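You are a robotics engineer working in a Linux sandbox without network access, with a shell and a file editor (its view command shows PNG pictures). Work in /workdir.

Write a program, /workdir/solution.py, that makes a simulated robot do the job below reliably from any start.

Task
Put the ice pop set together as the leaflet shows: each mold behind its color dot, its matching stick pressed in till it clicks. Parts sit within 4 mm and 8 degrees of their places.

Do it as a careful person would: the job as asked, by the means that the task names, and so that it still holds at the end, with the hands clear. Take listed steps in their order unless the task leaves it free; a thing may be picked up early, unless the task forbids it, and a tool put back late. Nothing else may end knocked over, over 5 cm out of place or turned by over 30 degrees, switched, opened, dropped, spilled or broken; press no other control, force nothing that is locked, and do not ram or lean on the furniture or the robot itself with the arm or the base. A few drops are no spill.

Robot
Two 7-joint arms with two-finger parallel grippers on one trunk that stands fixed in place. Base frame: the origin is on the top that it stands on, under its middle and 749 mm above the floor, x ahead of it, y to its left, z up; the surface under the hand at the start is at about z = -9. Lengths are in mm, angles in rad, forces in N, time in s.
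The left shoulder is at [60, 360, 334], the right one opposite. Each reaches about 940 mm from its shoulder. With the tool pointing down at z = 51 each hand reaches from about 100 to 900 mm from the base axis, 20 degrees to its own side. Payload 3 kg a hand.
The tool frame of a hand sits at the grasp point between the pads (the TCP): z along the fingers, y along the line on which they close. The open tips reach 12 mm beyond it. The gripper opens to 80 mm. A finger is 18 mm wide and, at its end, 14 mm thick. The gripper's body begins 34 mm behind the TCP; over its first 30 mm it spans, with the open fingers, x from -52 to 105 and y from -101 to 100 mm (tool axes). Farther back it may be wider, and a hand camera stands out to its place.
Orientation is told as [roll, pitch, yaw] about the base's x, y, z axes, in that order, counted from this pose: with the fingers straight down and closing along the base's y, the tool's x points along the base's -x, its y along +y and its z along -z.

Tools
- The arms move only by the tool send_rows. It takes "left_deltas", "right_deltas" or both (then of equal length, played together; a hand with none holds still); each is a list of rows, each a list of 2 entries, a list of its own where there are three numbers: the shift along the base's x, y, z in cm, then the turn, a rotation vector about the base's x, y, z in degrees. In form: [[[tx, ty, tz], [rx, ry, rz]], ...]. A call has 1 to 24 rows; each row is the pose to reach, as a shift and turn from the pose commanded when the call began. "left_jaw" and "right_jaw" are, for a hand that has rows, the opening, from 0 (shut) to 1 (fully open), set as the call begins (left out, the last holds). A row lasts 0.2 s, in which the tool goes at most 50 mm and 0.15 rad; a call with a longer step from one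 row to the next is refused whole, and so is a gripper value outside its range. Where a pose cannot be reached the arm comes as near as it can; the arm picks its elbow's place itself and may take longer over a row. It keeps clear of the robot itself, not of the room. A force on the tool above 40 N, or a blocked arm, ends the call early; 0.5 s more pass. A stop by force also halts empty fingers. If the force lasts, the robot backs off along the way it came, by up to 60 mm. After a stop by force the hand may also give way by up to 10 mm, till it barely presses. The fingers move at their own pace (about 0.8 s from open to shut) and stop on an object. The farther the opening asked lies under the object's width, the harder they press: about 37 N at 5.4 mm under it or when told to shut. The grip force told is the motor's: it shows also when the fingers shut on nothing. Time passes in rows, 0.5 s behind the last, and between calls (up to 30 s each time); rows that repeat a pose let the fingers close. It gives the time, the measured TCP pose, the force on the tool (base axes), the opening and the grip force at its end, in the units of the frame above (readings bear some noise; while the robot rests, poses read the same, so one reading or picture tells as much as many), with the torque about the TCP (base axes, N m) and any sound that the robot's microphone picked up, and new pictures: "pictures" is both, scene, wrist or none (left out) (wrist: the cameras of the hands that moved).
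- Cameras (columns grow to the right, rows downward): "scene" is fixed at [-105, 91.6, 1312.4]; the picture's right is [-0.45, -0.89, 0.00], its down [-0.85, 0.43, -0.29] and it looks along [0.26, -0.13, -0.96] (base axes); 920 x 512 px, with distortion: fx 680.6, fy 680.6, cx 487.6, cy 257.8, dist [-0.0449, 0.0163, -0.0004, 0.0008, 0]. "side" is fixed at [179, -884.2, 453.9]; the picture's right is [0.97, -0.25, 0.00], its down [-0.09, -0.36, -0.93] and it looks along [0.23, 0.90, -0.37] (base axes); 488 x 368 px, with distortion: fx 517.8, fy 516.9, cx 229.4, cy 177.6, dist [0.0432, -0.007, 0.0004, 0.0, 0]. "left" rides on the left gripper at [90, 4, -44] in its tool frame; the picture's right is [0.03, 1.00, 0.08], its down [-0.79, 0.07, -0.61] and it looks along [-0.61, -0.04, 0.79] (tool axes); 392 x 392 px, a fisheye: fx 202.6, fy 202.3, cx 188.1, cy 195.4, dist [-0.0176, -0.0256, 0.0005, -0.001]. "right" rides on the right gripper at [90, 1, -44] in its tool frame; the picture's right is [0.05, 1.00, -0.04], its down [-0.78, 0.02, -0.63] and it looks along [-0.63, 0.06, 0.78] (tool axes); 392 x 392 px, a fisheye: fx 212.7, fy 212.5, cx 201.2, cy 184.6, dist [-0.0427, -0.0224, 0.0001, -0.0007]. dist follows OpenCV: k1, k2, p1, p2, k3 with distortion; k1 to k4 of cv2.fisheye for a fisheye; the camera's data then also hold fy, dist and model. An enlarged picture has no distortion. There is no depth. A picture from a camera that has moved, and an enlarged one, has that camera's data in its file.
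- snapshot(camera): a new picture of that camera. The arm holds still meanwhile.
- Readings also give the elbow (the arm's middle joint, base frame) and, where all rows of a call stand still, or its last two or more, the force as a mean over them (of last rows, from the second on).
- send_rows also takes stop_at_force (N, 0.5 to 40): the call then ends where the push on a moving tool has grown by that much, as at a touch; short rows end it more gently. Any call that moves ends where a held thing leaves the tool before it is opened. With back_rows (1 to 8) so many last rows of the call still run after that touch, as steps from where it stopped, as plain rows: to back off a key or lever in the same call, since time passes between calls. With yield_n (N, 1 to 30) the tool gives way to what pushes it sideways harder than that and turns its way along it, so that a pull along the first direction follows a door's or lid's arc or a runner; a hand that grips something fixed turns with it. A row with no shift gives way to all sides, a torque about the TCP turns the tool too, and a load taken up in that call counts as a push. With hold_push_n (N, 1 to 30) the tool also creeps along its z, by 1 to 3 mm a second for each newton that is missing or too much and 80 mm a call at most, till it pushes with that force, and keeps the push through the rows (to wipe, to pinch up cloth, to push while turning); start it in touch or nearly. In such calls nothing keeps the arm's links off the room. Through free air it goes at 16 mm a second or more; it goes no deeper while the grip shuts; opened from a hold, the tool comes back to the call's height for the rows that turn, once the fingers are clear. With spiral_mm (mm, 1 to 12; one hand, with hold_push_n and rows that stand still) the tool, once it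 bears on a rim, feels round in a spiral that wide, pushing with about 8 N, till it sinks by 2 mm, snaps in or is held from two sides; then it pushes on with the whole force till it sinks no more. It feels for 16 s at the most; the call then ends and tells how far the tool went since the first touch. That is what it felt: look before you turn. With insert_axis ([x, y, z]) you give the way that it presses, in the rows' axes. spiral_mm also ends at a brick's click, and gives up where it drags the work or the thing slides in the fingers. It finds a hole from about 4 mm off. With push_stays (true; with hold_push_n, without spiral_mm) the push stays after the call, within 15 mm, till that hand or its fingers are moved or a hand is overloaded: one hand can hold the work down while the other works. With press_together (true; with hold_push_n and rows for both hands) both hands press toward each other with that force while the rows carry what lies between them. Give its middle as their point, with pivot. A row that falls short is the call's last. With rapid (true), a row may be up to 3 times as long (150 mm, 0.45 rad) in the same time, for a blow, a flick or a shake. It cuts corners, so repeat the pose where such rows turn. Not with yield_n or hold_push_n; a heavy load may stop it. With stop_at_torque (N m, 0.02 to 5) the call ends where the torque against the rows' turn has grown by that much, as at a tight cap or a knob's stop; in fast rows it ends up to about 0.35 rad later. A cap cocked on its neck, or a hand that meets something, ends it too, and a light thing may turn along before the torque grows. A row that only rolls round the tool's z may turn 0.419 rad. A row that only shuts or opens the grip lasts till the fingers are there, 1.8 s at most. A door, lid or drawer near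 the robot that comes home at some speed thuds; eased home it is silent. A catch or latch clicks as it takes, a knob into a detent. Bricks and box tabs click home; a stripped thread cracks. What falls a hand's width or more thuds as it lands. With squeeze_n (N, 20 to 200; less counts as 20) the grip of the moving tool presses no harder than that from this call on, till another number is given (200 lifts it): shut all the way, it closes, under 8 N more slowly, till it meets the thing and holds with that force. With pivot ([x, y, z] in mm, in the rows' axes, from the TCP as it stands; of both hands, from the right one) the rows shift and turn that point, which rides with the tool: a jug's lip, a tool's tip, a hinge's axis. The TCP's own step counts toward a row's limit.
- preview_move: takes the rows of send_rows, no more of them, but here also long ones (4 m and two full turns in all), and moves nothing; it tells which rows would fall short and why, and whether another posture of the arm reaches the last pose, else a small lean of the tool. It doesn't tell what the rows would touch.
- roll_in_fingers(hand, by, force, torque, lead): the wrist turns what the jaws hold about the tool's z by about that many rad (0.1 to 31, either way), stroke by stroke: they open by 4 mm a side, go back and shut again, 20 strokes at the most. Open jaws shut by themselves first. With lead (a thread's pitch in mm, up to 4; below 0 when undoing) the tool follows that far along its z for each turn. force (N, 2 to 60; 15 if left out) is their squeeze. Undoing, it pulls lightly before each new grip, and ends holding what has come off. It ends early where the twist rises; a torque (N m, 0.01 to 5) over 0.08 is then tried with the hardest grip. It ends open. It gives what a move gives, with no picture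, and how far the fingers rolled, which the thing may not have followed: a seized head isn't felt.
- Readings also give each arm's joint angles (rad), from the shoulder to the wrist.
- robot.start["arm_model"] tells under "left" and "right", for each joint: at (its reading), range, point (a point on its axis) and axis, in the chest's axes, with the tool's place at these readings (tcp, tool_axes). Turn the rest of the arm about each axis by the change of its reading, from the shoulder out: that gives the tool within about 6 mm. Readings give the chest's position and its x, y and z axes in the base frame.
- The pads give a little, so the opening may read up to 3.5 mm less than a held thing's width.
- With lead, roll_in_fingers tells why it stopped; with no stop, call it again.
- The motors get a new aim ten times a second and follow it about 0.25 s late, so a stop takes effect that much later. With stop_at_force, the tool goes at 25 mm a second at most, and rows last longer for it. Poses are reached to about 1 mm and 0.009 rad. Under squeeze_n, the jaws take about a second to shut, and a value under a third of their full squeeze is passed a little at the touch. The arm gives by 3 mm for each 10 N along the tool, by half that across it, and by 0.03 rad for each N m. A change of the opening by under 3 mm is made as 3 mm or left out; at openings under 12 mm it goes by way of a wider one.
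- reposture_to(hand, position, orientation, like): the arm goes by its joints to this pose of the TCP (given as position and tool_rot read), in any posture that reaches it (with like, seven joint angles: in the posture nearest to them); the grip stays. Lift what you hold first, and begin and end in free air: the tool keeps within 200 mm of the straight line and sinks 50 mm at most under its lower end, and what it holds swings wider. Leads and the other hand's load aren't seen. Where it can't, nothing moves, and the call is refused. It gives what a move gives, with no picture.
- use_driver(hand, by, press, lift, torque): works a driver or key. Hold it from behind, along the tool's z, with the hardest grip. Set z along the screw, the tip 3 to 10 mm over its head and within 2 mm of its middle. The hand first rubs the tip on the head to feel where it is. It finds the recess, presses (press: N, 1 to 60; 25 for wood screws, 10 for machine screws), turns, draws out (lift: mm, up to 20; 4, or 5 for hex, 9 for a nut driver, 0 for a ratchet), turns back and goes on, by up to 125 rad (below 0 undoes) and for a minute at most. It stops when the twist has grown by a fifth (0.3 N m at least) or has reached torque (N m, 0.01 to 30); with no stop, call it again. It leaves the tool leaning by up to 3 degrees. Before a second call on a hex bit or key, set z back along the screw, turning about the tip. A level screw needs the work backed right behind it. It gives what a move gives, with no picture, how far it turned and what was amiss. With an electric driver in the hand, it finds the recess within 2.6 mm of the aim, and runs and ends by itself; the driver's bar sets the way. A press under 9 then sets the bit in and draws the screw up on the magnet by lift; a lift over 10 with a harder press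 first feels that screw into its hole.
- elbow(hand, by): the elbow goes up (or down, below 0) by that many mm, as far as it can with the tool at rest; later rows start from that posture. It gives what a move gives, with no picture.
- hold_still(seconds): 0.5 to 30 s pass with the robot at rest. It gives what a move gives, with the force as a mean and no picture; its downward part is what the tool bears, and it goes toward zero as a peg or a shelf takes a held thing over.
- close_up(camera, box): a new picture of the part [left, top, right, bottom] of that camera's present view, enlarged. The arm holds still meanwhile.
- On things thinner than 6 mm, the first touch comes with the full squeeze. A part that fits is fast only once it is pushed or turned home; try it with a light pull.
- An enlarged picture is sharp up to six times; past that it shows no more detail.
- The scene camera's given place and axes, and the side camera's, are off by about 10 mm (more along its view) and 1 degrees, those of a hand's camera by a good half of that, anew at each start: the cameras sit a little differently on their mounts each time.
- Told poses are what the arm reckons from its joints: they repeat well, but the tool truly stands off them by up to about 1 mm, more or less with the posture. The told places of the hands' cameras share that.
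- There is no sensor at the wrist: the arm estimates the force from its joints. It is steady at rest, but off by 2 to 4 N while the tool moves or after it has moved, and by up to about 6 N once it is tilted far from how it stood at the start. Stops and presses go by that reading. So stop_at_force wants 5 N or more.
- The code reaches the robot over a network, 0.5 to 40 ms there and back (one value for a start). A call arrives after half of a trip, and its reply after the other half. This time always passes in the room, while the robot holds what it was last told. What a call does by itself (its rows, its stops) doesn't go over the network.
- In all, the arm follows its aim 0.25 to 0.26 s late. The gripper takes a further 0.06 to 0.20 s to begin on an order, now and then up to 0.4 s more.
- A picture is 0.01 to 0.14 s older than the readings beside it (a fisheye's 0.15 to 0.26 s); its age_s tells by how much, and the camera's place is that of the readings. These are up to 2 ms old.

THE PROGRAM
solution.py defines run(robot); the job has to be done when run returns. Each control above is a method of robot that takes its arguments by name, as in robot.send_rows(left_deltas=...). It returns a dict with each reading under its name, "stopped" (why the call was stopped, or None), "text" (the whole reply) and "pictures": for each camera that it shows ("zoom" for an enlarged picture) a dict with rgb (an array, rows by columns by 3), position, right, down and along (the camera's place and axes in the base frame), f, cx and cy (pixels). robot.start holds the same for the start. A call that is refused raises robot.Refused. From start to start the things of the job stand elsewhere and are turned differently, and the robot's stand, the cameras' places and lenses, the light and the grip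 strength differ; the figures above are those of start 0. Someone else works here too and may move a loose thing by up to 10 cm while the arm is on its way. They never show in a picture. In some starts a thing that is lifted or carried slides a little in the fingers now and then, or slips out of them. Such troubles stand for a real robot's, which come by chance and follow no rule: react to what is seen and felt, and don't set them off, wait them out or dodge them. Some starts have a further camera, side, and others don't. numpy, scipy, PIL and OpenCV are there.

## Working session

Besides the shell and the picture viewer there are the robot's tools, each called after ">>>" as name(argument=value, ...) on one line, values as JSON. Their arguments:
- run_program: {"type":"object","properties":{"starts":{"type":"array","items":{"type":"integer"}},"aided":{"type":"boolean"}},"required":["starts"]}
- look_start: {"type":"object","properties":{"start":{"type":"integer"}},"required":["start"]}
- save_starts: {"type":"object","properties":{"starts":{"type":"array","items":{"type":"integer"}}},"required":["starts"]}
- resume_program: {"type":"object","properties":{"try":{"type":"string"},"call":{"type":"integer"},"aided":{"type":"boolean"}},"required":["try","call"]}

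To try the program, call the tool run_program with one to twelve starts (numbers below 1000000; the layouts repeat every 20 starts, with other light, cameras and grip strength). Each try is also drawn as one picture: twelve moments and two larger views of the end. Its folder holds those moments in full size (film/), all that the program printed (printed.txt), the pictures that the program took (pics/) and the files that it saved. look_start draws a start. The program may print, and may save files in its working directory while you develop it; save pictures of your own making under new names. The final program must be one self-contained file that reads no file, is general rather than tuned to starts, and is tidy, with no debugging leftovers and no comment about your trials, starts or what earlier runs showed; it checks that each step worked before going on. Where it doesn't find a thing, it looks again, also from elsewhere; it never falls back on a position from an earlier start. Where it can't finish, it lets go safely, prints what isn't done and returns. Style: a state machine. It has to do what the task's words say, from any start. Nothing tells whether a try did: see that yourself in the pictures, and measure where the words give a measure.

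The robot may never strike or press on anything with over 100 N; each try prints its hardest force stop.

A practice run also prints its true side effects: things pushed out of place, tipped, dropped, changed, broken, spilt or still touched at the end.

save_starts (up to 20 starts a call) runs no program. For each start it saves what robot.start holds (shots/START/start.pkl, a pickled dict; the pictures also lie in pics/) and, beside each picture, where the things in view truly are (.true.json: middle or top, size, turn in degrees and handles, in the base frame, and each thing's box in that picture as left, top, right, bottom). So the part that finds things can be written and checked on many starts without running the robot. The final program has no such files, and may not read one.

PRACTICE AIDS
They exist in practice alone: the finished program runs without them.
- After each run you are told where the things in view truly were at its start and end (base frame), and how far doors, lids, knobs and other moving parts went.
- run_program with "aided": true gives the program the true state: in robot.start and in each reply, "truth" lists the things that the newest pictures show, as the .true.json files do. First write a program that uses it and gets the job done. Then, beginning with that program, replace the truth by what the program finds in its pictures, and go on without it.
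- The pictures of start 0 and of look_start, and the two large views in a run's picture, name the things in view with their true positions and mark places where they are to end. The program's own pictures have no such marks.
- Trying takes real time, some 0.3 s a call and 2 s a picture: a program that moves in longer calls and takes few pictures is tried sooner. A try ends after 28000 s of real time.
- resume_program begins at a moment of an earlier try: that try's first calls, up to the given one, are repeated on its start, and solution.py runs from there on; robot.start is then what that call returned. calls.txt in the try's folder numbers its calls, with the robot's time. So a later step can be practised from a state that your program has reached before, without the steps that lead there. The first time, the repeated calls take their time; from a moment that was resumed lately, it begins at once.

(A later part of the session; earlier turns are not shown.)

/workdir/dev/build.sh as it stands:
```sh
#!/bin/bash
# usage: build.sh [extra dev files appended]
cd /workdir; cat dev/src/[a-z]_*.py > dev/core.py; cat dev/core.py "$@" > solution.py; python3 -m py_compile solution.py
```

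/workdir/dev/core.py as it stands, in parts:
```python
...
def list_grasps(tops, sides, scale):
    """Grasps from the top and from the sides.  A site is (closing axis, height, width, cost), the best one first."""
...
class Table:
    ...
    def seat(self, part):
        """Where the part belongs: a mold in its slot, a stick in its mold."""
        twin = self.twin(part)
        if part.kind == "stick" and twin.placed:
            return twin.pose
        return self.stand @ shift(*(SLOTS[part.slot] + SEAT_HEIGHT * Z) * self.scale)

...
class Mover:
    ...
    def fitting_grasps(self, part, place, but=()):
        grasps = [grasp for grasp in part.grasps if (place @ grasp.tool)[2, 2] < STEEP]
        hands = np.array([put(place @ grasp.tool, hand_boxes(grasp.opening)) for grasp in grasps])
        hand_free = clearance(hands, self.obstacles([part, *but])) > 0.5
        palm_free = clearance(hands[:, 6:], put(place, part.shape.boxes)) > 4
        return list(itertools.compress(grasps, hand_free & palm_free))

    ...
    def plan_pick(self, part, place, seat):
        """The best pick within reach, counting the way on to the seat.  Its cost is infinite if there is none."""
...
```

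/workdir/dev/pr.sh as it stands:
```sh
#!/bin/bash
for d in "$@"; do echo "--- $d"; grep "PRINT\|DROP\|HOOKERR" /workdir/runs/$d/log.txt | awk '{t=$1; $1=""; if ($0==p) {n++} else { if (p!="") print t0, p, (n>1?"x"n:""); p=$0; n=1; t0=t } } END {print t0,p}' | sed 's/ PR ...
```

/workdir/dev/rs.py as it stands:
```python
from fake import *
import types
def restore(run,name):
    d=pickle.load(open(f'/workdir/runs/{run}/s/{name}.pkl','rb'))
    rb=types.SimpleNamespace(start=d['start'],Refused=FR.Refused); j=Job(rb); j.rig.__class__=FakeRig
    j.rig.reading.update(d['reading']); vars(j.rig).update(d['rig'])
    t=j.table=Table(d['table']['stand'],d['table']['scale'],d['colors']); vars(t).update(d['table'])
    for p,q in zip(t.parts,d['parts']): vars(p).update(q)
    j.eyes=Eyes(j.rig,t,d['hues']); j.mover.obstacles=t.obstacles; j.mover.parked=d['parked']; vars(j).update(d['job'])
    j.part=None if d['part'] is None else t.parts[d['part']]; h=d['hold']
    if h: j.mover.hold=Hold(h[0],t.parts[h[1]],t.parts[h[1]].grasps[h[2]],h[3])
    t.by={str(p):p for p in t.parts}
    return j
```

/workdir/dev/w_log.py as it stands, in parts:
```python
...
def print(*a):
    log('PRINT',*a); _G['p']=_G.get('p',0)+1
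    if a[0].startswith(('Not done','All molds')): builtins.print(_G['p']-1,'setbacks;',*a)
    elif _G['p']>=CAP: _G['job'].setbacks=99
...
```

```bash
cd /workdir/dev; cat src/i_plan.py
```

```text
# ---------------------------------------------------------------- planning and making moves

MARGIN, LIFT, HOVER = 15.0, 110.0, 125.0
LIFT_COSTS = {LIFT: 0.0, 63.0: 3.0}
ARM_GAP = 21.0  # what the robot keeps between its two arms
STEEP = -0.6  # at the table, the upward part of a tool's z is below this
HANDOVER, DETOUR = 3.0, 10.0  # the costs of changing hands, and of laying a part down to grasp it anew
PARKING_SPOTS = ((470, 600, 350), (470, 520, 350), (380, 520, 350), (330, 440, 350))
CARRYING_SPOTS = ((370, 380, 220), (370, 330, 260), (330, 400, 300))


@dataclass
class Hold:
    """A part in a hand; `held` is its pose in the tool's frame."""
    hand: str
    part: Part
    grasp: Grasp
    held: np.ndarray

    @property
    def boxes(self):
        return put(self.held, self.part.shape.boxes)


@dataclass(eq=False)
class Pick:
    """A way to pick a part up.  The posture is the one a lift's length before the grasp."""
    cost: float
    hand: str = None
    grasp: Grasp = None
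    lift: float = LIFT
    posture: np.ndarray = None


def backed(tool, distances):
    return np.array([tool @ shift(z=-distance) for distance in distances])


def raised(tool, heights):
    return np.array([shift(z=height) @ tool for height in heights])


def pick_stroke(tool, lift):
    return joined([backed(tool, (lift, 50, 25, 0)), raised(tool, (25, 50, lift))])


def tightness(room):
    return np.where(room > 0.5, 6 / (1 + abs(room)), np.inf)


def outlying(poses):
    """Below 1 for poses over the middle of the table, where a part that slips out won't fall to the floor."""
    return norm((poses[..., :2, 3] - (330, 0)) / (280, 470), axis=-1)


def viewpoint(rig, hand, spot, axes, distance, squint):
    """The tool pose with these axes from which the camera sees the spot, `squint` degrees off the fingers' line."""
    return shift(*(spot - carry(axes, rig.brackets[hand][:3, 3] + carry(turn(Y, -squint), distance * Z)))) @ axes


def takeovers(part, tool, gap, top):
    """The plain top grasps, or side grasps, that leave room for another hand which holds the part like this."""
    giver = put(tool, hand_boxes(gap))[None]
    return [grasp for grasp in part.grasps if grasp.plain and grasp.top == top
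            and clearance(giver, put(grasp.tool, hand_boxes(grasp.opening)))[0] > 3]


def lying_rest(part, tool):
    """Of the ways that the part can lie on the table, the one in which this tool points down the most."""
    rests = [rest @ turn(Z, way) for rest in part.shape.rests if abs(rest[2, 2]) < 0.5 for way in (0, 180)]
    rest = min(rests, key=lambda rest: (rest @ tool)[2, 2])
    return shift(*-carry(rest, part.shape.middle) * (1, 1, 0)) @ rest


class Mover:
    """Finds postures and ways that keep clear of the things and of the robot, and moves the arms along them."""

    def __init__(self, rig, obstacles):
        self.rig, self.obstacles = rig, obstacles
        self.hold = None
        self.parked = {hand: joined([]) for hand in HANDS}
        self.random = np.random.default_rng(0)

    def carries(self, hand):
        return self.hold is not None and self.hold.hand == hand

    def riding(self, hand):
        load = [self.hold.boxes] if self.carries(hand) else []
        return joined([hand_boxes(self.rig.gap(hand)), *load])

    def bulk(self, hand):
        return self.rig.arms[hand].bulk(self.rig.posture(hand)[None], self.riding(hand))[0]

    def around(self, hand, other_arm=None, but=()):
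        """What this arm has to keep clear of.  Unless its boxes are given, the other arm is taken to be parked."""
        other = OTHER[hand]
        other_arm = joined([self.rig.arms[other].column, self.parked[other] if other_arm is None else other_arm])
        return joined([self.obstacles(but), self.rig.fixtures, padded(other_arm, ARM_GAP)])

    def room(self, hand, postures, riding, obstacles):
        arm = self.rig.arms[hand]
        bulk = arm.bulk(postures, riding)
        return np.minimum(clearance(bulk, obstacles), clearance(bulk[:, 6:], arm.column))

    def hand_room(self, hand, tools, riding, obstacles):
        return clearance(put(tools[..., None, :, :], riding), joined([obstacles, self.rig.arms[hand].column]))

    def follow(self, hand, strokes, obstacles):
        """For each row of tool poses, the best postures that lead through it, and their cost (infinite if none)."""
        arm, strokes = self.rig.arms[hand], np.array(strokes)
        seeds = np.array([arm.seeds(stroke[0]) for stroke in strokes])
        goals = np.repeat(strokes, seeds.shape[1], axis=0)
        postures, chain, costs = seeds.reshape(-1, 7), [], 0.0
        for step in range(strokes.shape[1]):
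            postures, reached = arm.solve(goals[:, step], postures, 0 if step else 30)
            room = self.room(hand, postures, joined([]), obstacles)
            costs = np.maximum(costs, np.where(reached, arm.strain(postures) + tightness(room), np.inf))
            chain.append(postures)
        costs = costs + 0.03 * abs(chain[0] - self.rig.posture(hand)).sum(1)
        best = np.arange(len(strokes)) * seeds.shape[1] + costs.reshape(len(strokes), -1).argmin(1)
        return np.stack(chain, 1)[best], costs[best]

    def route(self, hand, goal):
        """Postures that lead to the goal's in free air, the shortest way through a random road map, or None."""
        arm, riding = self.rig.arms[hand], self.riding(hand)
        obstacles = self.around(hand, self.bulk(OTHER[hand]))
        nodes = np.array([self.rig.posture(hand), goal])
        needed = np.minimum(self.room(hand, nodes, riding, obstacles) - 1, MARGIN)

        farthest = max(1, *outlying(arm.tools(nodes))) if self.carries(hand) else np.inf

        def free(i, j, leeway):
            postures = np.linspace(nodes[i], nodes[j], int(abs(nodes[i] - nodes[j]).max() / 0.04) + 3)
            from_ends = abs(postures[:, None] - nodes[:2]).max(2)
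            margins = np.minimum((needed + 40 * np.maximum(from_ends - 0.1, 0)).min(1), MARGIN)
            return (outlying(arm.tools(postures)).max() < farthest + leeway
                    and np.all(self.room(hand, postures, riding, obstacles) >= margins))

        for scatter, leeway in ((0.0, 0.05), (0.15, 0.05), (0.3, 0.05), (0.3, 0.25), (0.6, np.inf)):
            extra = nodes[0] + np.clip(self.random.uniform(-0.2, 1.2, (60, 1)), 0, 1) * (goal - nodes[0])
            extra = np.clip(extra + self.random.normal(0, scatter, extra.shape), arm.low + 0.15, arm.high - 0.15)
            nodes = np.concatenate([nodes, extra[self.room(hand, extra, riding, obstacles) > 25][:20 * bool(scatter)]])
            queue, visited = [(0.0, 0.0, [0])], set()
            while queue:
                _, length, way = heapq.heappop(queue)
                if way[-1] in visited or (len(way) > 1 and not free(*way[-2:], leeway)):
                    continue
                if way[-1] == 1:
                    return nodes[way]
                visited.add(way[-1])
                for node, leg in enumerate(norm(nodes - nodes[way[-1]], axis=1) + 0.3):
                    heapq.heappush(queue, (length + leg + norm(nodes[node] - goal), length + leg, way + [node]))
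        return None

    def try_travel(self, hand, goal, posture):
        """Takes the tool to a pose if there is a free way, and tells whether there was."""
        rig, arm = self.rig, self.rig.arms[hand]
        if within(goal, rig.tool(hand), 1.5, 1) and abs(posture - rig.posture(hand)).max() < 1:
            return True
        way = self.route(hand, posture)
        if way is None:
            return False
        stops = [stop for start, end in zip(way, way[1:])
                 for stop in np.linspace(start, end, int(abs(end - start)[:6].max() / 1.1) + 2)[1:]]
        for tool, stop in zip([*arm.tools(np.array(stops))[:-1], goal], stops):
            self.advance(hand, tool, stop)
        return True

    def advance(self, hand, tool, posture, halvings=3):
        """Goes one leg by the joints.  What the robot refuses is gone by halves, the shortest bits straight."""
        rig = self.rig
        try:
            rig.swing(hand, tool, posture)
        except rig.robot.Refused:
            if halvings:
                halfway = (rig.posture(hand) + posture) / 2
                self.advance(hand, rig.arms[hand].tools(halfway[None])[0], halfway, halvings - 1)
                self.advance(hand, tool, posture, halvings - 1)
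            else:
                rig.slide(hand, tool, stop_at_force=12)
        if not within(tool, rig.tool(hand), 15, 8):
            raise Setback(f"the {hand} arm was stopped on its way")

    def travel(self, hand, goal, posture):
        if not self.try_travel(hand, goal, posture):
            raise Setback(f"the {hand} arm has no free way")

    def go(self, hand, goals, other_arm=None):
        """Goes to the first of these tool poses that is free and within easy reach.  Tells whether there was one."""
        goals = np.array(goals)
        obstacles = self.around(hand, self.bulk(OTHER[hand]) if other_arm is None else other_arm)
        goals = goals[self.hand_room(hand, goals, self.riding(hand), obstacles) > MARGIN]
        for batch in (goals[first:first + 12] for first in range(0, len(goals), 12)):
            postures, costs = self.follow(hand, batch[:, None], obstacles)
            if any(self.try_travel(hand, batch[k], postures[k, 0]) for k in np.nonzero(costs < 2.5)[0][:2]):
                return True
        return False

    def retire(self, hand):
        spots = CARRYING_SPOTS if self.carries(hand) else PARKING_SPOTS
        if not self.go(hand, [flat_pose(x, SIDE[hand] * y, z, SIDE[hand] * 30) @ DOWN for x, y, z in spots]):
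            return False
        if not self.carries(hand):
            self.parked[hand] = self.bulk(hand)
        return True

    def park(self, hand):
        """Takes an arm to its own side; the other arm too, if that one is in its way."""
        if not (self.retire(hand) or self.retire(OTHER[hand]) and self.retire(hand)):
            raise Setback(f"the {hand} arm can't get out of the way")

    def watch(self, seat):
        """Brings the free hand to where its camera sees the held part and its seat from the side, if it can."""
        hand, tool = OTHER[self.hold.hand], self.rig.tool(self.hold.hand)
        points = corners(joined([put(tool, self.hold.boxes[:1]), put(seat, self.hold.part.shape.boxes[:1])]))
        screens = joined([self.obstacles(()), self.rig.fixtures, put(tool, joined([PALM, HAND_CAMERA]))])
        options = []
        for bearing, distance, slope, squint in grid(range(0, 360, 15), (310, 380, 460), (22, 34), (58, 40)):
            axes = turn(Z, bearing) @ turn(Y, slope + squint - 90) @ DOWN
            goal = viewpoint(self.rig, hand, points.mean(0), axes, distance, squint)
            eye = carry(goal, self.rig.brackets[hand][:3, 3])
            askew = 1 - abs(unit((eye - tool[:3, 3]) * (1, 1, 0)) @ tool[:3, 1])
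            crossing_over = ramp(-SIDE[hand] * goal[1, 3], -250, 100)
            options.append((2 * askew + crossing_over + distance / 150 + 4 * hidden(eye, points, screens).mean(), goal))
        self.rig.open(hand, FULL_GAP)
        working = joined(put(shift(z=-drop), padded(self.bulk(self.hold.hand), 10)) for drop in (0, HOVER / 2, HOVER))
        working = put(shift(z=seat[2, 3] + HOVER - (tool @ self.hold.held)[2, 3]), working)
        return self.go(hand, [goal for _, goal in sorted(options, key=lambda option: option[0])], working)

    def lowering(self, hand, tools, gap, height, but=()):
        """For lowering the tool from a height into each of these poses: the posture up there, and the cost."""
        strokes = np.array([raised(tool, (height, height / 2, 0)) for tool in tools])
        obstacles = self.around(hand, but=but)
        postures, costs = self.follow(hand, strokes, obstacles)
        return postures[:, 0], costs + tightness(self.hand_room(hand, strokes, hand_boxes(gap), obstacles).min(1))

    def setting_in(self, hand, part, grasp, seat):
        tools = [seat @ turn(Z, way) @ grasp.tool for way in (0, 180)]
        return self.lowering(hand, tools, grasp.width + 8, HOVER, [part])[1].min()

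    def fitting_grasps(self, part, place, but=()):
        grasps = [grasp for grasp in part.grasps if (place @ grasp.tool)[2, 2] < STEEP]
        hands = np.array([put(place @ grasp.tool, hand_boxes(grasp.opening)) for grasp in grasps])
        hand_free = clearance(hands, self.obstacles([part, *but])) > 0.5
        palm_free = clearance(hands[:, 6:], put(place, part.shape.boxes)) > 4
        return list(itertools.compress(grasps, hand_free & palm_free))

    def list_picks(self, part, place):
        """The picks that the hands have room for, the cheapest first."""
        around = {hand: self.around(hand, but=[part]) for hand in HANDS}
        picks = []
        for grasp, hand in itertools.product(self.fitting_grasps(part, place), HANDS):
            tool = place @ grasp.tool
            strokes = np.array([pick_stroke(tool, lift) for lift in LIFT_COSTS])
            rooms = self.hand_room(hand, strokes, hand_boxes(grasp.opening), around[hand]).min(1)
            failures = sum(hand == tried.hand and within(grasp.tool, tried.grasp.tool, 15, 10) for tried in part.failed)
            cost = (grasp.cost + HANDOVER * (not grasp.top) + 6 * (1 + tool[2, 2]) + 2 * failures ** 2
                    + 2 * ramp(-SIDE[hand] * tool[1, 3], -100, 150))
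            picks += [Pick(cost + LIFT_COSTS[lift] + tightness(room), hand, grasp, lift)
                      for lift, room in zip(LIFT_COSTS, rooms)]
        return sorted(picks, key=lambda pick: pick.cost)

    def plan_pick(self, part, place, seat):
        """The best pick within reach, counting the way on to the seat.  Its cost is infinite if there is none."""
        @functools.cache
        def onward(hand, grasp, at_once=False):
            takers = [] if grasp.top else takeovers(part, grasp.tool, grasp.opening, top=True)
            direct = (self.setting_in(hand, part, grasp, seat) if grasp.top
                      else onward(OTHER[hand], takers[0], True) if takers else np.inf)
            layings = 1 if (lying_rest(part, grasp.tool) @ grasp.tool)[2, 2] < STEEP else 2
            return direct if at_once else min(direct, DETOUR * layings + HANDOVER * grasp.top)

        picks, best = self.list_picks(part, place), Pick(np.inf)
        while picks and picks[0].cost < best.cost - 0.5:
            hand = picks[0].hand
            batch = [pick for pick in picks if pick.hand == hand][:12]
            picks = [pick for pick in picks if pick not in batch]
            strokes = [pick_stroke(place @ pick.grasp.tool, pick.lift) for pick in batch]
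            for pick, postures, cost in zip(batch, *self.follow(hand, strokes, self.around(hand, but=[part]))):
                if pick.cost + cost < best.cost:
                    pick.cost, pick.posture = pick.cost + cost + onward(hand, pick.grasp), postures[0]
                    best = min(best, pick, key=lambda one: one.cost)
        return best

    def standing(self, level, but=()):
        """The boxes of all that rises over the table."""
        boxes = joined([self.obstacles(but), self.rig.fixtures, *(arm.column for arm in self.rig.arms.values())])
        return boxes[[corners([one])[:, 2].max() > level + 6 for one in boxes]]

    def ways_out(self, part, level):
        """Rows of shifts that slide a lying part away without pushing anything, to the most open places first."""
        boxes = put(part.pose, part.shape.boxes)
        moves = np.array([turn(Z, bearing) @ shift(length) @ turn(Z, -bearing)
                          for bearing, length in grid(range(0, 360, 10), (30, 60, 100, 150))])
        ways = np.eye(4) + np.linspace(0, 1, 9)[:, None, None] * (moves - np.eye(4))[:, None]
        room = clearance(put(ways[:, :, None], boxes), self.standing(level, [part]), enough=90)
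        free = (room.min(1) > min(room[0, 0] - 0.5, 3)) & (outlying(moves @ part.pose) < max(outlying(part.pose), 1.15))
        openness = [np.log1p(len(self.fitting_grasps(part, move @ part.pose))) - norm(move[:3, 3]) / 150
                    for move in moves[free]]
        return ways[free][np.argsort(openness + room[free, -1] / 30)[::-1]]

    def plan_drag(self, part, seat, level):
        """How shut fingers can draw a part to where it can be picked: hand, first and last pose, posture; or None."""
        boxes = put(part.pose, part.shape.boxes)
        if corners(boxes)[:, 2].min() > level + 20 or abs(part.pose[2, 2]) > 0.7:
            return None
        plumb = carry(part.pose, part.shape.core) + np.arange(60, -1, -1)[:, None] * Z
        top = shift(*plumb[hidden(plumb[0], plumb, padded(boxes, -1)).argmax()])
        leans = grid(range(0, 360, 15), (0, 20, -20, 40, -40), (0, 20, -20))
        starts = np.array([top @ turn(Z, yaw) @ DOWN @ turn(Y, pitch) @ turn(X, roll) for yaw, pitch, roll in leans])
        # The fingertips bear on the part with their lowest corner.
        lowest = np.clip(-100 * starts[:, 2, :3], (-9, -14, 11), (9, 14, 11))
        starts = np.array([start @ shift(*-corner) for start, corner in zip(starts, lowest)])
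        hands = sorted(HANDS, key=lambda hand: -SIDE[hand] * top[1, 3])
        for way, hand in itertools.product(self.ways_out(part, level)[:30], hands):
            strokes = joined([[shift(z=LIFT)], way[::2], [shift(z=LIFT) @ way[-1]]]) @ starts[:, None]
            around = self.around(hand, but=[part])
            room = self.hand_room(hand, strokes, hand_boxes(0), around).min(1)
            costs = tightness(room - 1) + abs(leans[:, 1:]).sum(1) / 20
            if np.isfinite(costs.min()):
                best = np.argsort(costs)[:24]
                postures, efforts = self.follow(hand, strokes[best], around)
                k = np.argmin(costs[best] + efforts)
                reachable = np.isfinite(costs[best[k]] + efforts[k])
                if reachable and np.isfinite(self.plan_pick(part, way[-1] @ part.pose, seat).cost):
                    return hand, *strokes[best[k], [1, -2]], postures[k, 0]
        return None

    def plan_handover(self, grasps):
        """Where the hands can meet: the part's pose, one of the grasps, and the postures of giver and waiting taker."""
        giver, taker = self.hold.hand, OTHER[self.hold.hand]
        giving = inv(self.hold.held)
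        variants = grid((340, 410, 280), (0, 80, -80), (235, 300), (0, -30, -60, 25), (0, 25, -25), (0, 20, -20))
        oddness = abs(variants - variants[0]) @ (1 / 70, 1 / 80, 1 / 65, 1 / 30, 1 / 25, 1 / 20)
        around = {hand: self.around(hand, joined([])) for hand in HANDS}
        for batch in np.array_split(variants[np.argsort(oddness)][:180], 15) if grasps else []:
            options = []
            for grasp, (x, y, z, tip, yaw, roll) in itertools.product(grasps, batch):
                across = SIDE[giver] * (grasp.tool - giving)[:3, 2]
                up = 0.01 * grasp.tool[:3, 0] - (grasp.tool + giving)[:3, 2]
                level = inv(facing(up, np.cross(across, up), (grasp.tool + giving)[:3, 3] / 2))
                options.append((flat_pose(x, y, z, yaw) @ turn(X, roll) @ turn(Y, tip) @ level, grasp))
            strokes = {giver: np.array([backed(place @ giving, (0, 80)) for place, _ in options]),
                       taker: np.array([backed(place @ grasp.tool, (0, 70)) for place, grasp in options])}
            postures, bulks, costs = {}, {}, 0.0
            for hand in HANDS:
                postures[hand], efforts = self.follow(hand, strokes[hand], around[hand])
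                room = self.hand_room(hand, strokes[hand], self.riding(hand), around[hand]).min(1)
                bulks[hand] = self.rig.arms[hand].bulk(postures[hand][:, 0], FLANGE)
                costs = costs + efforts + tightness(room - MARGIN)
            for k in np.argsort(costs):
                if costs[k] < 4 and clearance(bulks[giver][k][None], bulks[taker][k])[0] > ARM_GAP + 5:
                    return *options[k], postures[giver][k, 0], postures[taker][k, 1]
        return None

    def plan_set_down(self, places, height):
        """Those poses that the held part can be lowered into from a height, best first, with the postures up there."""
        tools = np.array(places) @ inv(self.hold.held)
        postures, costs = self.lowering(self.hold.hand, tools, self.hold.grasp.width + 8, height)
        return [(places[k], postures[k]) for k in np.argsort(costs) if np.isfinite(costs[k])]

    def free_places(self, level):
        """Poses on open parts of the table in which the held part can lie with room for a hand."""
        shape, giving = self.hold.part.shape, inv(self.hold.held)
        rest = lying_rest(self.hold.part, giving)
        draws = self.random.uniform((180, -440, level, 0), (580, 440, level, 360), (1500, 4))
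        places = np.array([flat_pose(*draw) for draw in draws]) @ rest
        places = places[outlying(places) < 1.05]
        hand = put(giving, hand_boxes(self.hold.grasp.width + 14))
        room = clearance(put(places[:, None], joined([hand, shape.boxes])), self.standing(level), enough=MARGIN)
        return places[np.argsort(-room, kind="stable")[:30]]
```

```bash
cd /workdir/dev; grep -n "def hand_boxes" -B22 -A8 src/c_arm.py; cat > t95.py <<'E'
from rs import *
j=restore('027_start95','571_CHOOSE'); t=j.table; m=j.mover
ps,bm,pm,gm=[t.by[k] for k in ('purple stick','blue mold','purple mold','green mold')]
print({k:(p.placed,p.setbacks) for k,p in t.by.items()})
for but in ([],[bm],[pm],[bm,pm],[bm,pm,gm]):
    print([str(b) for b in but],len(m.fitting_grasps(ps,ps.pose,but)))
for p in (bm,pm,gm):
    print(p,len(m.fitting_grasps(p,p.pose)))
    for h in (-5,-1,2,4):
        for ax,w in ((Y,29.5),(X,52.5)):
            old=p.grasps; p.grasps=list_grasps([(ax,h,w,0.)],[],t.scale)
            print('  ',h,w,len(m.fitting_grasps(p,p.pose)), m.plan_pick(p,p.pose,t.seat(p)).cost); p.grasps=old
E
python t95.py
```

```text
1-# ---------------------------------------------------------------- the arms
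2-
3-HANDS = ("left", "right")
4-OTHER = {"left": "right", "right": "left"}
5-SIDE = {"left": 1, "right": -1}
6-DOWN = pose(np.diag([-1.0, 1.0, -1.0]))
7-FULL_GAP = 80.0
8-PALM = np.array([box(21, 102, (-70, -35)), box(30, 102, (-108, -70)), box((-52, -21), 17, (-98, -45))])
9-HAND_CAMERA = np.array([capsule((96, -6, -53), (96, 6, -53), 19), capsule((30, 0, -100), (92, 0, -57), 9)])
10-FLANGE = np.array([capsule((0, 0, -135), (0, 0, -245), 48), box(35, (0, 85), (-148, -112), 6)])
11-MAST = np.array([capsule((0, 0, 0), (-180, 0, 1000), 24), box((-140, 80), 30, (0, 60), 3), box(55, 55, (0, 50))])
12-
13-
14-def finger_boxes(gap):
15-    slices = ((9, 0, 14, (-9, 11)), (10, 6, 20, (-19, -9)), (11, 10, 27, (-35, -19)))
16-    return np.array([box(width, side * (gap / 2 + np.array([inner, outer])), z)
17-                     for side in (-1, 1) for width, inner, outer, z in slices])
18-
19-
20-@functools.lru_cache(256)
21:def hand_boxes(gap):
22-    return joined([finger_boxes(gap), PALM, HAND_CAMERA, FLANGE])
23-
24-
25-class Arm:
26-    """Kinematics and bulk of one arm.  Postures are arrays of n by 7 joint angles."""
27-
28-    def __init__(self, model, chest, side):
29-        self.rest = np.array(model["at"])
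{'yellow mold': (True, 0), 'orange mold': (True, 0), 'red mold': (True, 0), 'purple mold': (True, 0), 'blue mold': (False, 1), 'green mold': (True, 0), 'yellow stick': (True, 0), 'orange stick': (True, 0), 'red stick': (True, 0), 'purple stick': (False, 1), 'blue stick': (False, 0), 'green stick': (False, 0)}
[] 0
['blue mold'] 0
['purple mold'] 0
['blue mold', 'purple mold'] 0
['blue mold', 'purple mold', 'green mold'] 0
blue mold 0
   -5 29.5 0 inf
   -5 52.5 0 inf
   -1 29.5 0 inf
   -1 52.5 0 inf
   2 29.5 0 inf
   2 52.5 0 inf
   4 29.5 0 inf
   4 52.5 0 inf
purple mold 0
   -5 29.5 0 inf
   -5 52.5 0 inf
   -1 29.5 0 inf
   -1 52.5 0 inf
   2 29.5 8 9.62126198138036
   2 52.5 0 inf
   4 29.5 12 7.482548993000227
   4 52.5 0 inf
green mold 0
   -5 29.5 0 inf
   -5 52.5 0 inf
   -1 29.5 0 inf
   -1 52.5 0 inf
   2 29.5 8 8.512600440339568
   2 52.5 0 inf
   4 29.5 12 6.361662495764646
   4 52.5 0 inf
```

```bash
cd /workdir; dev/pr.sh 027_start89; cp -r dev/src dev/src_027; dev/build.sh; wc -l solution.py; cmp solution.py dev/core.py && echo same; python -m py_compile solution.py && echo ok; grep -n -i "truth\|open(\|pickle\|imwrite\|debug\|start [0-9]\|TODO\|print(\|trial\|/workdir" solution.py; awk 'length>120' solution.py | wc -l; sed -n 1,45p solution.py
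```

```text
--- 027_start89
778.6  DROP orange stick [ 237.7 -275.2 209.2] 
781.2  orange stick, carry: it left the fingers (injected) 
879.5  DROP orange stick [ 246. -270.1 193.6] 
882.1  orange stick, hand_over: it left the fingers (injected) 
972.4  orange stick, approach: the right arm was stopped on its way x3
1421.4  All molds are in the stand and all sticks have clicked.
2093 solution.py
same
ok
986:    def open(self, hand, gap):
1226:        self.rig.open(hand, FULL_GAP)
1559:                print(f"{self.part or 'the set'}, {state.name.lower()}: {trouble}")
1575:            print(f"Not done: {', '.join(undone)}.")
1577:            print("All molds are in the stand and all sticks have clicked.")
1591:        self.rig.open(hand, FULL_GAP)
1677:        self.rig.open(hold.hand, gaps[np.argmax(room >= min(room[-1], 3))])
1695:        self.rig.open(pick.hand, pick.grasp.opening)
1903:            rig.open(hand, grasp.opening)
1939:        rig.open(taker, grasp.opening)
1951:            rig.open(taker, grasp.opening)
1954:        rig.open(giver, hold.grasp.width + 16)
0
"""Puts the ice pop set together, as a state machine.

The order is the leaflet's: molds of the back row, molds of the front row, then
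their sticks row by row.  A lying part is picked up by one hand and taken over
from its top end by the other, which sets it in from above.

Lengths are in mm.  A pose is a 4 x 4 matrix, in the base frame unless named otherwise.
"""
import contextlib
import functools
import heapq
import itertools
from dataclasses import dataclass, field
from enum import Enum, auto

import cv2
import numpy as np
from numpy.linalg import inv, norm
from scipy import ndimage
from scipy.optimize import least_squares, linear_sum_assignment
from scipy.spatial.transform import Rotation

# ---------------------------------------------------------------- geometry

X, Y, Z = np.eye(3)


def unit(v):
    return v / np.maximum(norm(v, axis=-1, keepdims=True), 1e-9)


def pose(axes, origin=(0, 0, 0)):
    out = np.zeros(np.shape(axes)[:-2] + (4, 4))
    out[..., :3, :3], out[..., :3, 3], out[..., 3, 3] = axes, origin, 1
    return out


def shift(x=0.0, y=0.0, z=0.0):
    return pose(np.eye(3), (x, y, z))


def turn(axis, degrees):
    return pose(Rotation.from_rotvec(axis * np.radians(degrees)).as_matrix())
```

```bash
cd /workdir; grep -n "stopped on its way" -B14 runs/027_start89/log.txt | cut -c1-210; cat dev/src/h_rig.py
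```

```text
441- 952.5   refit blue mold [140, 141, 142, 143] [0.97] [1.3 0.1] ERR [ 0.1  0.1 -0. ] tilt 0/0
442- 952.5   refit green mold [140, 141, 142, 143] [0.94] [1.6 0.1] ERR [ 0.7 -0.  -0.2] tilt 0/0
443- 952.5   refit yellow stick [140, 141, 142, 143] [0.98] [2.1 0.5] ERR [ 0.1  0.3 -0.2] tilt 0/0
444- 952.5   refit red stick [140, 141, 142, 143] [0.98] [3.  0.5] ERR [ 0.6 -0.1 -1.1] tilt 0/0
445- 952.5 == CHOOSE None call 634
446- 952.5   plan orange stick cost 13.0 right z 18 w 22 open 35 tilt 14 lift 63 [ 2.3  0.5 -1.8  2.8 -2.7 -0.5 -1.9]
447- 952.5 == APPROACH orange stick call 634
448- 952.5   plan orange stick cost 13.0 right z 18 w 22 open 35 tilt 14 lift 63 [ 2.3  0.5 -1.8  2.8 -2.7 -0.5 -1.9]
449- 968.8 REFUSED reposture_to it found no way there; nothing moved
450- 969.7 REFUSED reposture_to it found no way there; nothing moved
451- 970.6 REFUSED reposture_to it found no way there; nothing moved
452- 970.6 REFUSED reposture_to it found no way there; nothing moved
453- 971.6 REFUSED reposture_to it found no way there; nothing moved
454- 972.4     send right [ 253.5 -253.4  137. ] off [ 9.7 14.4 -1.8] gap 34.4 F [0.7 0.  0.2] NOT REACHED  ["right hand out of reach, approached as far as the arm can: row 1 (row 1: the arm would meet the robo
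455: 972.4 PRINT orange stick, approach: the right arm was stopped on its way
--
461- 984.7   refit purple stick [146, 147] [0.95] [0.7 2.9] ERR [1.3 0.3 1. ] tilt 0/0
462- 984.7   refit blue stick [146, 147] [0.98] [0.7 1.7] ERR [ 0.7 -0.5  1. ] tilt 0/0
463- 984.7   refit green stick [146, 147] [0.47] [0.8 0.5] ERR [ 0.9 -1.2  0.3] tilt 2/0
464- 984.7 == CHOOSE orange stick call 660
465- 984.7   plan orange stick cost 15.1 right z 18 w 22 open 35 tilt 14 lift 63 [ 2.3  0.5 -1.8  2.8 -2.7 -0.5 -1.9]
466- 984.7 == APPROACH orange stick call 660
467- 984.7   plan orange stick cost 15.1 right z 18 w 22 open 35 tilt 14 lift 63 [ 2.3  0.5 -1.8  2.8 -2.7 -0.5 -1.9]
468- 999.8 REFUSED reposture_to it found no way there; nothing moved
469-1000.8 REFUSED reposture_to it found no way there; nothing moved
470-1001.6 REFUSED reposture_to it found no way there; nothing moved
471-1001.6 REFUSED reposture_to it found no way there; nothing moved
472-1002.4     send right [ 259.2 -261.   138.4] off [ 4.9  2.3 -0.2] gap 34.4 F [1.9 0.9 0.6] NOT REACHED  ["right hand out of reach, approached as far as the arm can: row 1 (row 1: the arm would meet the robo
473-1002.4 REFUSED reposture_to it found no way there; nothing moved
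474-1003.1     send right [ 259.4 -260.8  138.4] off [15.6  7.  -0.4] gap 34.4 F [1.6 0.8 0.8] NOT REACHED  ["right hand out of reach, approached as far as the arm can: row 1 (row 1: the arm would meet the robo
475:1003.1 PRINT orange stick, approach: the right arm was stopped on its way
--
482-1014.9   refit blue stick [150, 151] [0.99] [0.7 1.5] ERR [ 0.7 -0.4  1. ] tilt 0/0
483-1014.9   refit green stick [150, 151] [0.48] [0.7 0. ] ERR [ 0.7 -1.3  0.3] tilt 2/0
484-1014.9 == CHOOSE orange stick call 686
485-1014.9   plan orange stick cost 21.1 right z 18 w 22 open 35 tilt 14 lift 63 [ 2.3  0.5 -1.8  2.8 -2.7 -0.5 -1.9]
486-1014.9 == APPROACH orange stick call 686
487-1014.9   plan orange stick cost 21.1 right z 18 w 22 open 35 tilt 14 lift 63 [ 2.3  0.5 -1.8  2.8 -2.7 -0.5 -1.9]
488-1028.0 REFUSED reposture_to it found no way there; nothing moved
489-1028.9 REFUSED reposture_to it found no way there; nothing moved
490-1028.9 REFUSED reposture_to it found no way there; nothing moved
491-1029.7 REFUSED reposture_to it found no way there; nothing moved
492-1030.6     send right [ 272.7 -281.9  146.1] off [ 4.  -2.4  1.5] gap 34.4 F [ 2.5 -1.1  0.9] NOT REACHED  ["right hand out of reach, approached as far as the arm can: row 1 (row 1: the arm would meet the r
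493-1030.6 REFUSED reposture_to it found no way there; nothing moved
494-1030.6 REFUSED reposture_to it found no way there; nothing moved
495-1031.3     send right [ 272.9 -281.9  146.1] off [14.3 -7.5  3.9] gap 34.4 F [ 2.6 -0.9  0.9] NOT REACHED  ["right hand out of reach, approached as far as the arm can: row 1 (row 1: the arm would meet the r
496:1031.3 PRINT orange stick, approach: the right arm was stopped on its way
# ---------------------------------------------------------------- driving the robot

class Setback(Exception):
    """A step didn't work out; the text says how."""


class Rig:
    """The robot's controls in terms of calibrated poses."""

    def __init__(self, robot):
        self.robot = robot
        self.reading = dict(robot.start)
        chest = pose(np.transpose(self.reading["chest axes"]), self.reading["chest position"])
        self.arms = {hand: Arm(self.reading["arm_model"][hand], chest, SIDE[hand]) for hand in HANDS}
        self.lenses = {name: self.reading["pictures"].get(name) or robot.snapshot(camera=name)["pictures"][name]
                       for name in ("scene",) + HANDS}
        self.aims = {hand: self.told_tool(hand) for hand in HANDS}
        self.brackets = {hand: inv(self.aims[hand]) @ told_camera(self.lenses[hand]) for hand in HANDS}
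        side = [picture["position"] for name, picture in self.reading["pictures"].items() if name == "side"]
        self.fixtures = joined([MAST, *([capsule(top, top - 900 * Z, 60)] for top in side)])
        self.clicks = 0
        self.forget_calibration()

    def forget_calibration(self):
        self.mounts = {name: np.eye(4) for name in self.lenses}
        self.whites = {name: np.ones(3) for name in self.lenses}
        self.offsets = {hand: np.zeros(7) for hand in HANDS}

    def posture(self, hand):
        return np.array(self.reading[hand + "_joint angles"])

    def gap(self, hand):
        return self.reading[hand + "_finger_gap"]

    def force(self, hand):
        return np.array(self.reading[hand + "_wrist_force"])

    def told_tool(self, hand):
        axes = Rotation.from_euler("xyz", self.reading[hand + "_tool_rot"]).as_matrix()
        return pose(axes, self.reading[hand + "_position"]) @ DOWN

    def twists(self, hand, posture=None):
        return self.arms[hand].twists((self.posture(hand) if posture is None else posture)[None])[0][0]

    def sag(self, hand, posture=None):
        """What turns a told pose of this arm into the true one."""
        return nudge(self.twists(hand, posture) @ self.offsets[hand])

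    def tool(self, hand):
        return self.sag(hand) @ self.told_tool(hand)

    def camera(self, name, told=None):
        if name not in HANDS:
            return told_camera(self.lenses[name]) @ self.mounts[name]
        told = self.told_tool(name) @ self.brackets[name] if told is None else told
        return self.sag(name) @ told @ self.mounts[name]

    def look(self, name, points, margin=0.0):
        """An enlarged picture of the points and a margin round them."""
        lens = self.lenses[name]
        local = carry(inv(self.camera(name)), points).reshape(-1, 1, 3) + margin * np.array([X, -X, Y, -Y])
        pixels = raw_pixels(lens, local.reshape(-1, 3))
        size = np.array(lens["rgb"].shape[1::-1])
        low = np.clip(pixels.min(0), 0, size - 30)
        high = np.clip(pixels.max(0), low + 30, size)
        picture = self.robot.close_up(camera=name, box=[int(v) for v in (*low, *high)])["pictures"]["zoom"]
        blinds = [put(self.tool(hand), joined([finger_boxes(self.gap(hand)), PALM])) for hand in HANDS]
        blinds += [put(self.tool(hand), HAND_CAMERA) for hand in HANDS if hand != name]
        return View(name, picture, self.camera(name, told_camera(picture)), self.whites[name], joined(blinds))

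    def note(self, hand, aim, reply):
        self.reading.update(reply)
        heard = " ".join(line for line in reply["text"].splitlines() if line.startswith("heard"))
        self.clicks += "snap" in heard or "click" in heard
        reached = not reply["stopped"] and "out of reach" not in reply["text"]
        self.aims[hand] = aim if reached else self.told_tool(hand)
        if "left the tool" in reply["text"]:
            raise Setback("it left the fingers")
        return reached

    def rows(self, hand, aim, pace):
        travel = (aim - self.aims[hand])[:3, 3]
        swing = np.degrees(spin(aim @ inv(self.aims[hand])))
        count = int(np.clip(np.ceil(max(norm(travel) / pace, norm(swing) / 7)), 1, 18))
        return [[(travel * k / count / 10).tolist(), (swing * k / count).tolist()] for k in range(1, count + 1)]

    def slide(self, hand, goal, pace=30.0, rest=0, **options):
        """Moves the tool straight to a pose, by `pace` a row, and rests there.  Tells whether it got there."""
        aim = inv(self.sag(hand)) @ goal
        rows = self.rows(hand, aim, pace)
        return self.note(hand, aim, self.robot.send_rows(**{hand + "_deltas": rows + rows[-1:] * rest}, **options))

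    def aim(self, hand):
        return self.sag(hand) @ self.aims[hand]

    def settle(self, hand):
        self.slide(hand, self.aim(hand), rest=1)

    def open(self, hand, gap):
        self.slide(hand, self.aim(hand), rest=2, **{hand + "_jaw": min(gap / FULL_GAP, 1.0)})

    def shut(self, hand, squeeze):
        """Shuts the fingers gently, then as hard as asked."""
        for newtons, rest in ((20, 4), (squeeze, 2)):
            self.slide(hand, self.aim(hand), rest=rest, squeeze_n=newtons, **{hand + "_jaw": 0.0})

    def swing(self, hand, goal, posture):
        """Moves the arm by its joints to a pose.  Tells whether it got there."""
        aim = inv(self.sag(hand, posture)) @ goal
        angles = Rotation.from_matrix((aim @ DOWN)[:3, :3]).as_euler("xyz")
        return self.note(hand, aim, self.robot.reposture_to(
            hand=hand, position=aim[:3, 3].tolist(), orientation=angles.tolist(), like=posture.tolist()))
```

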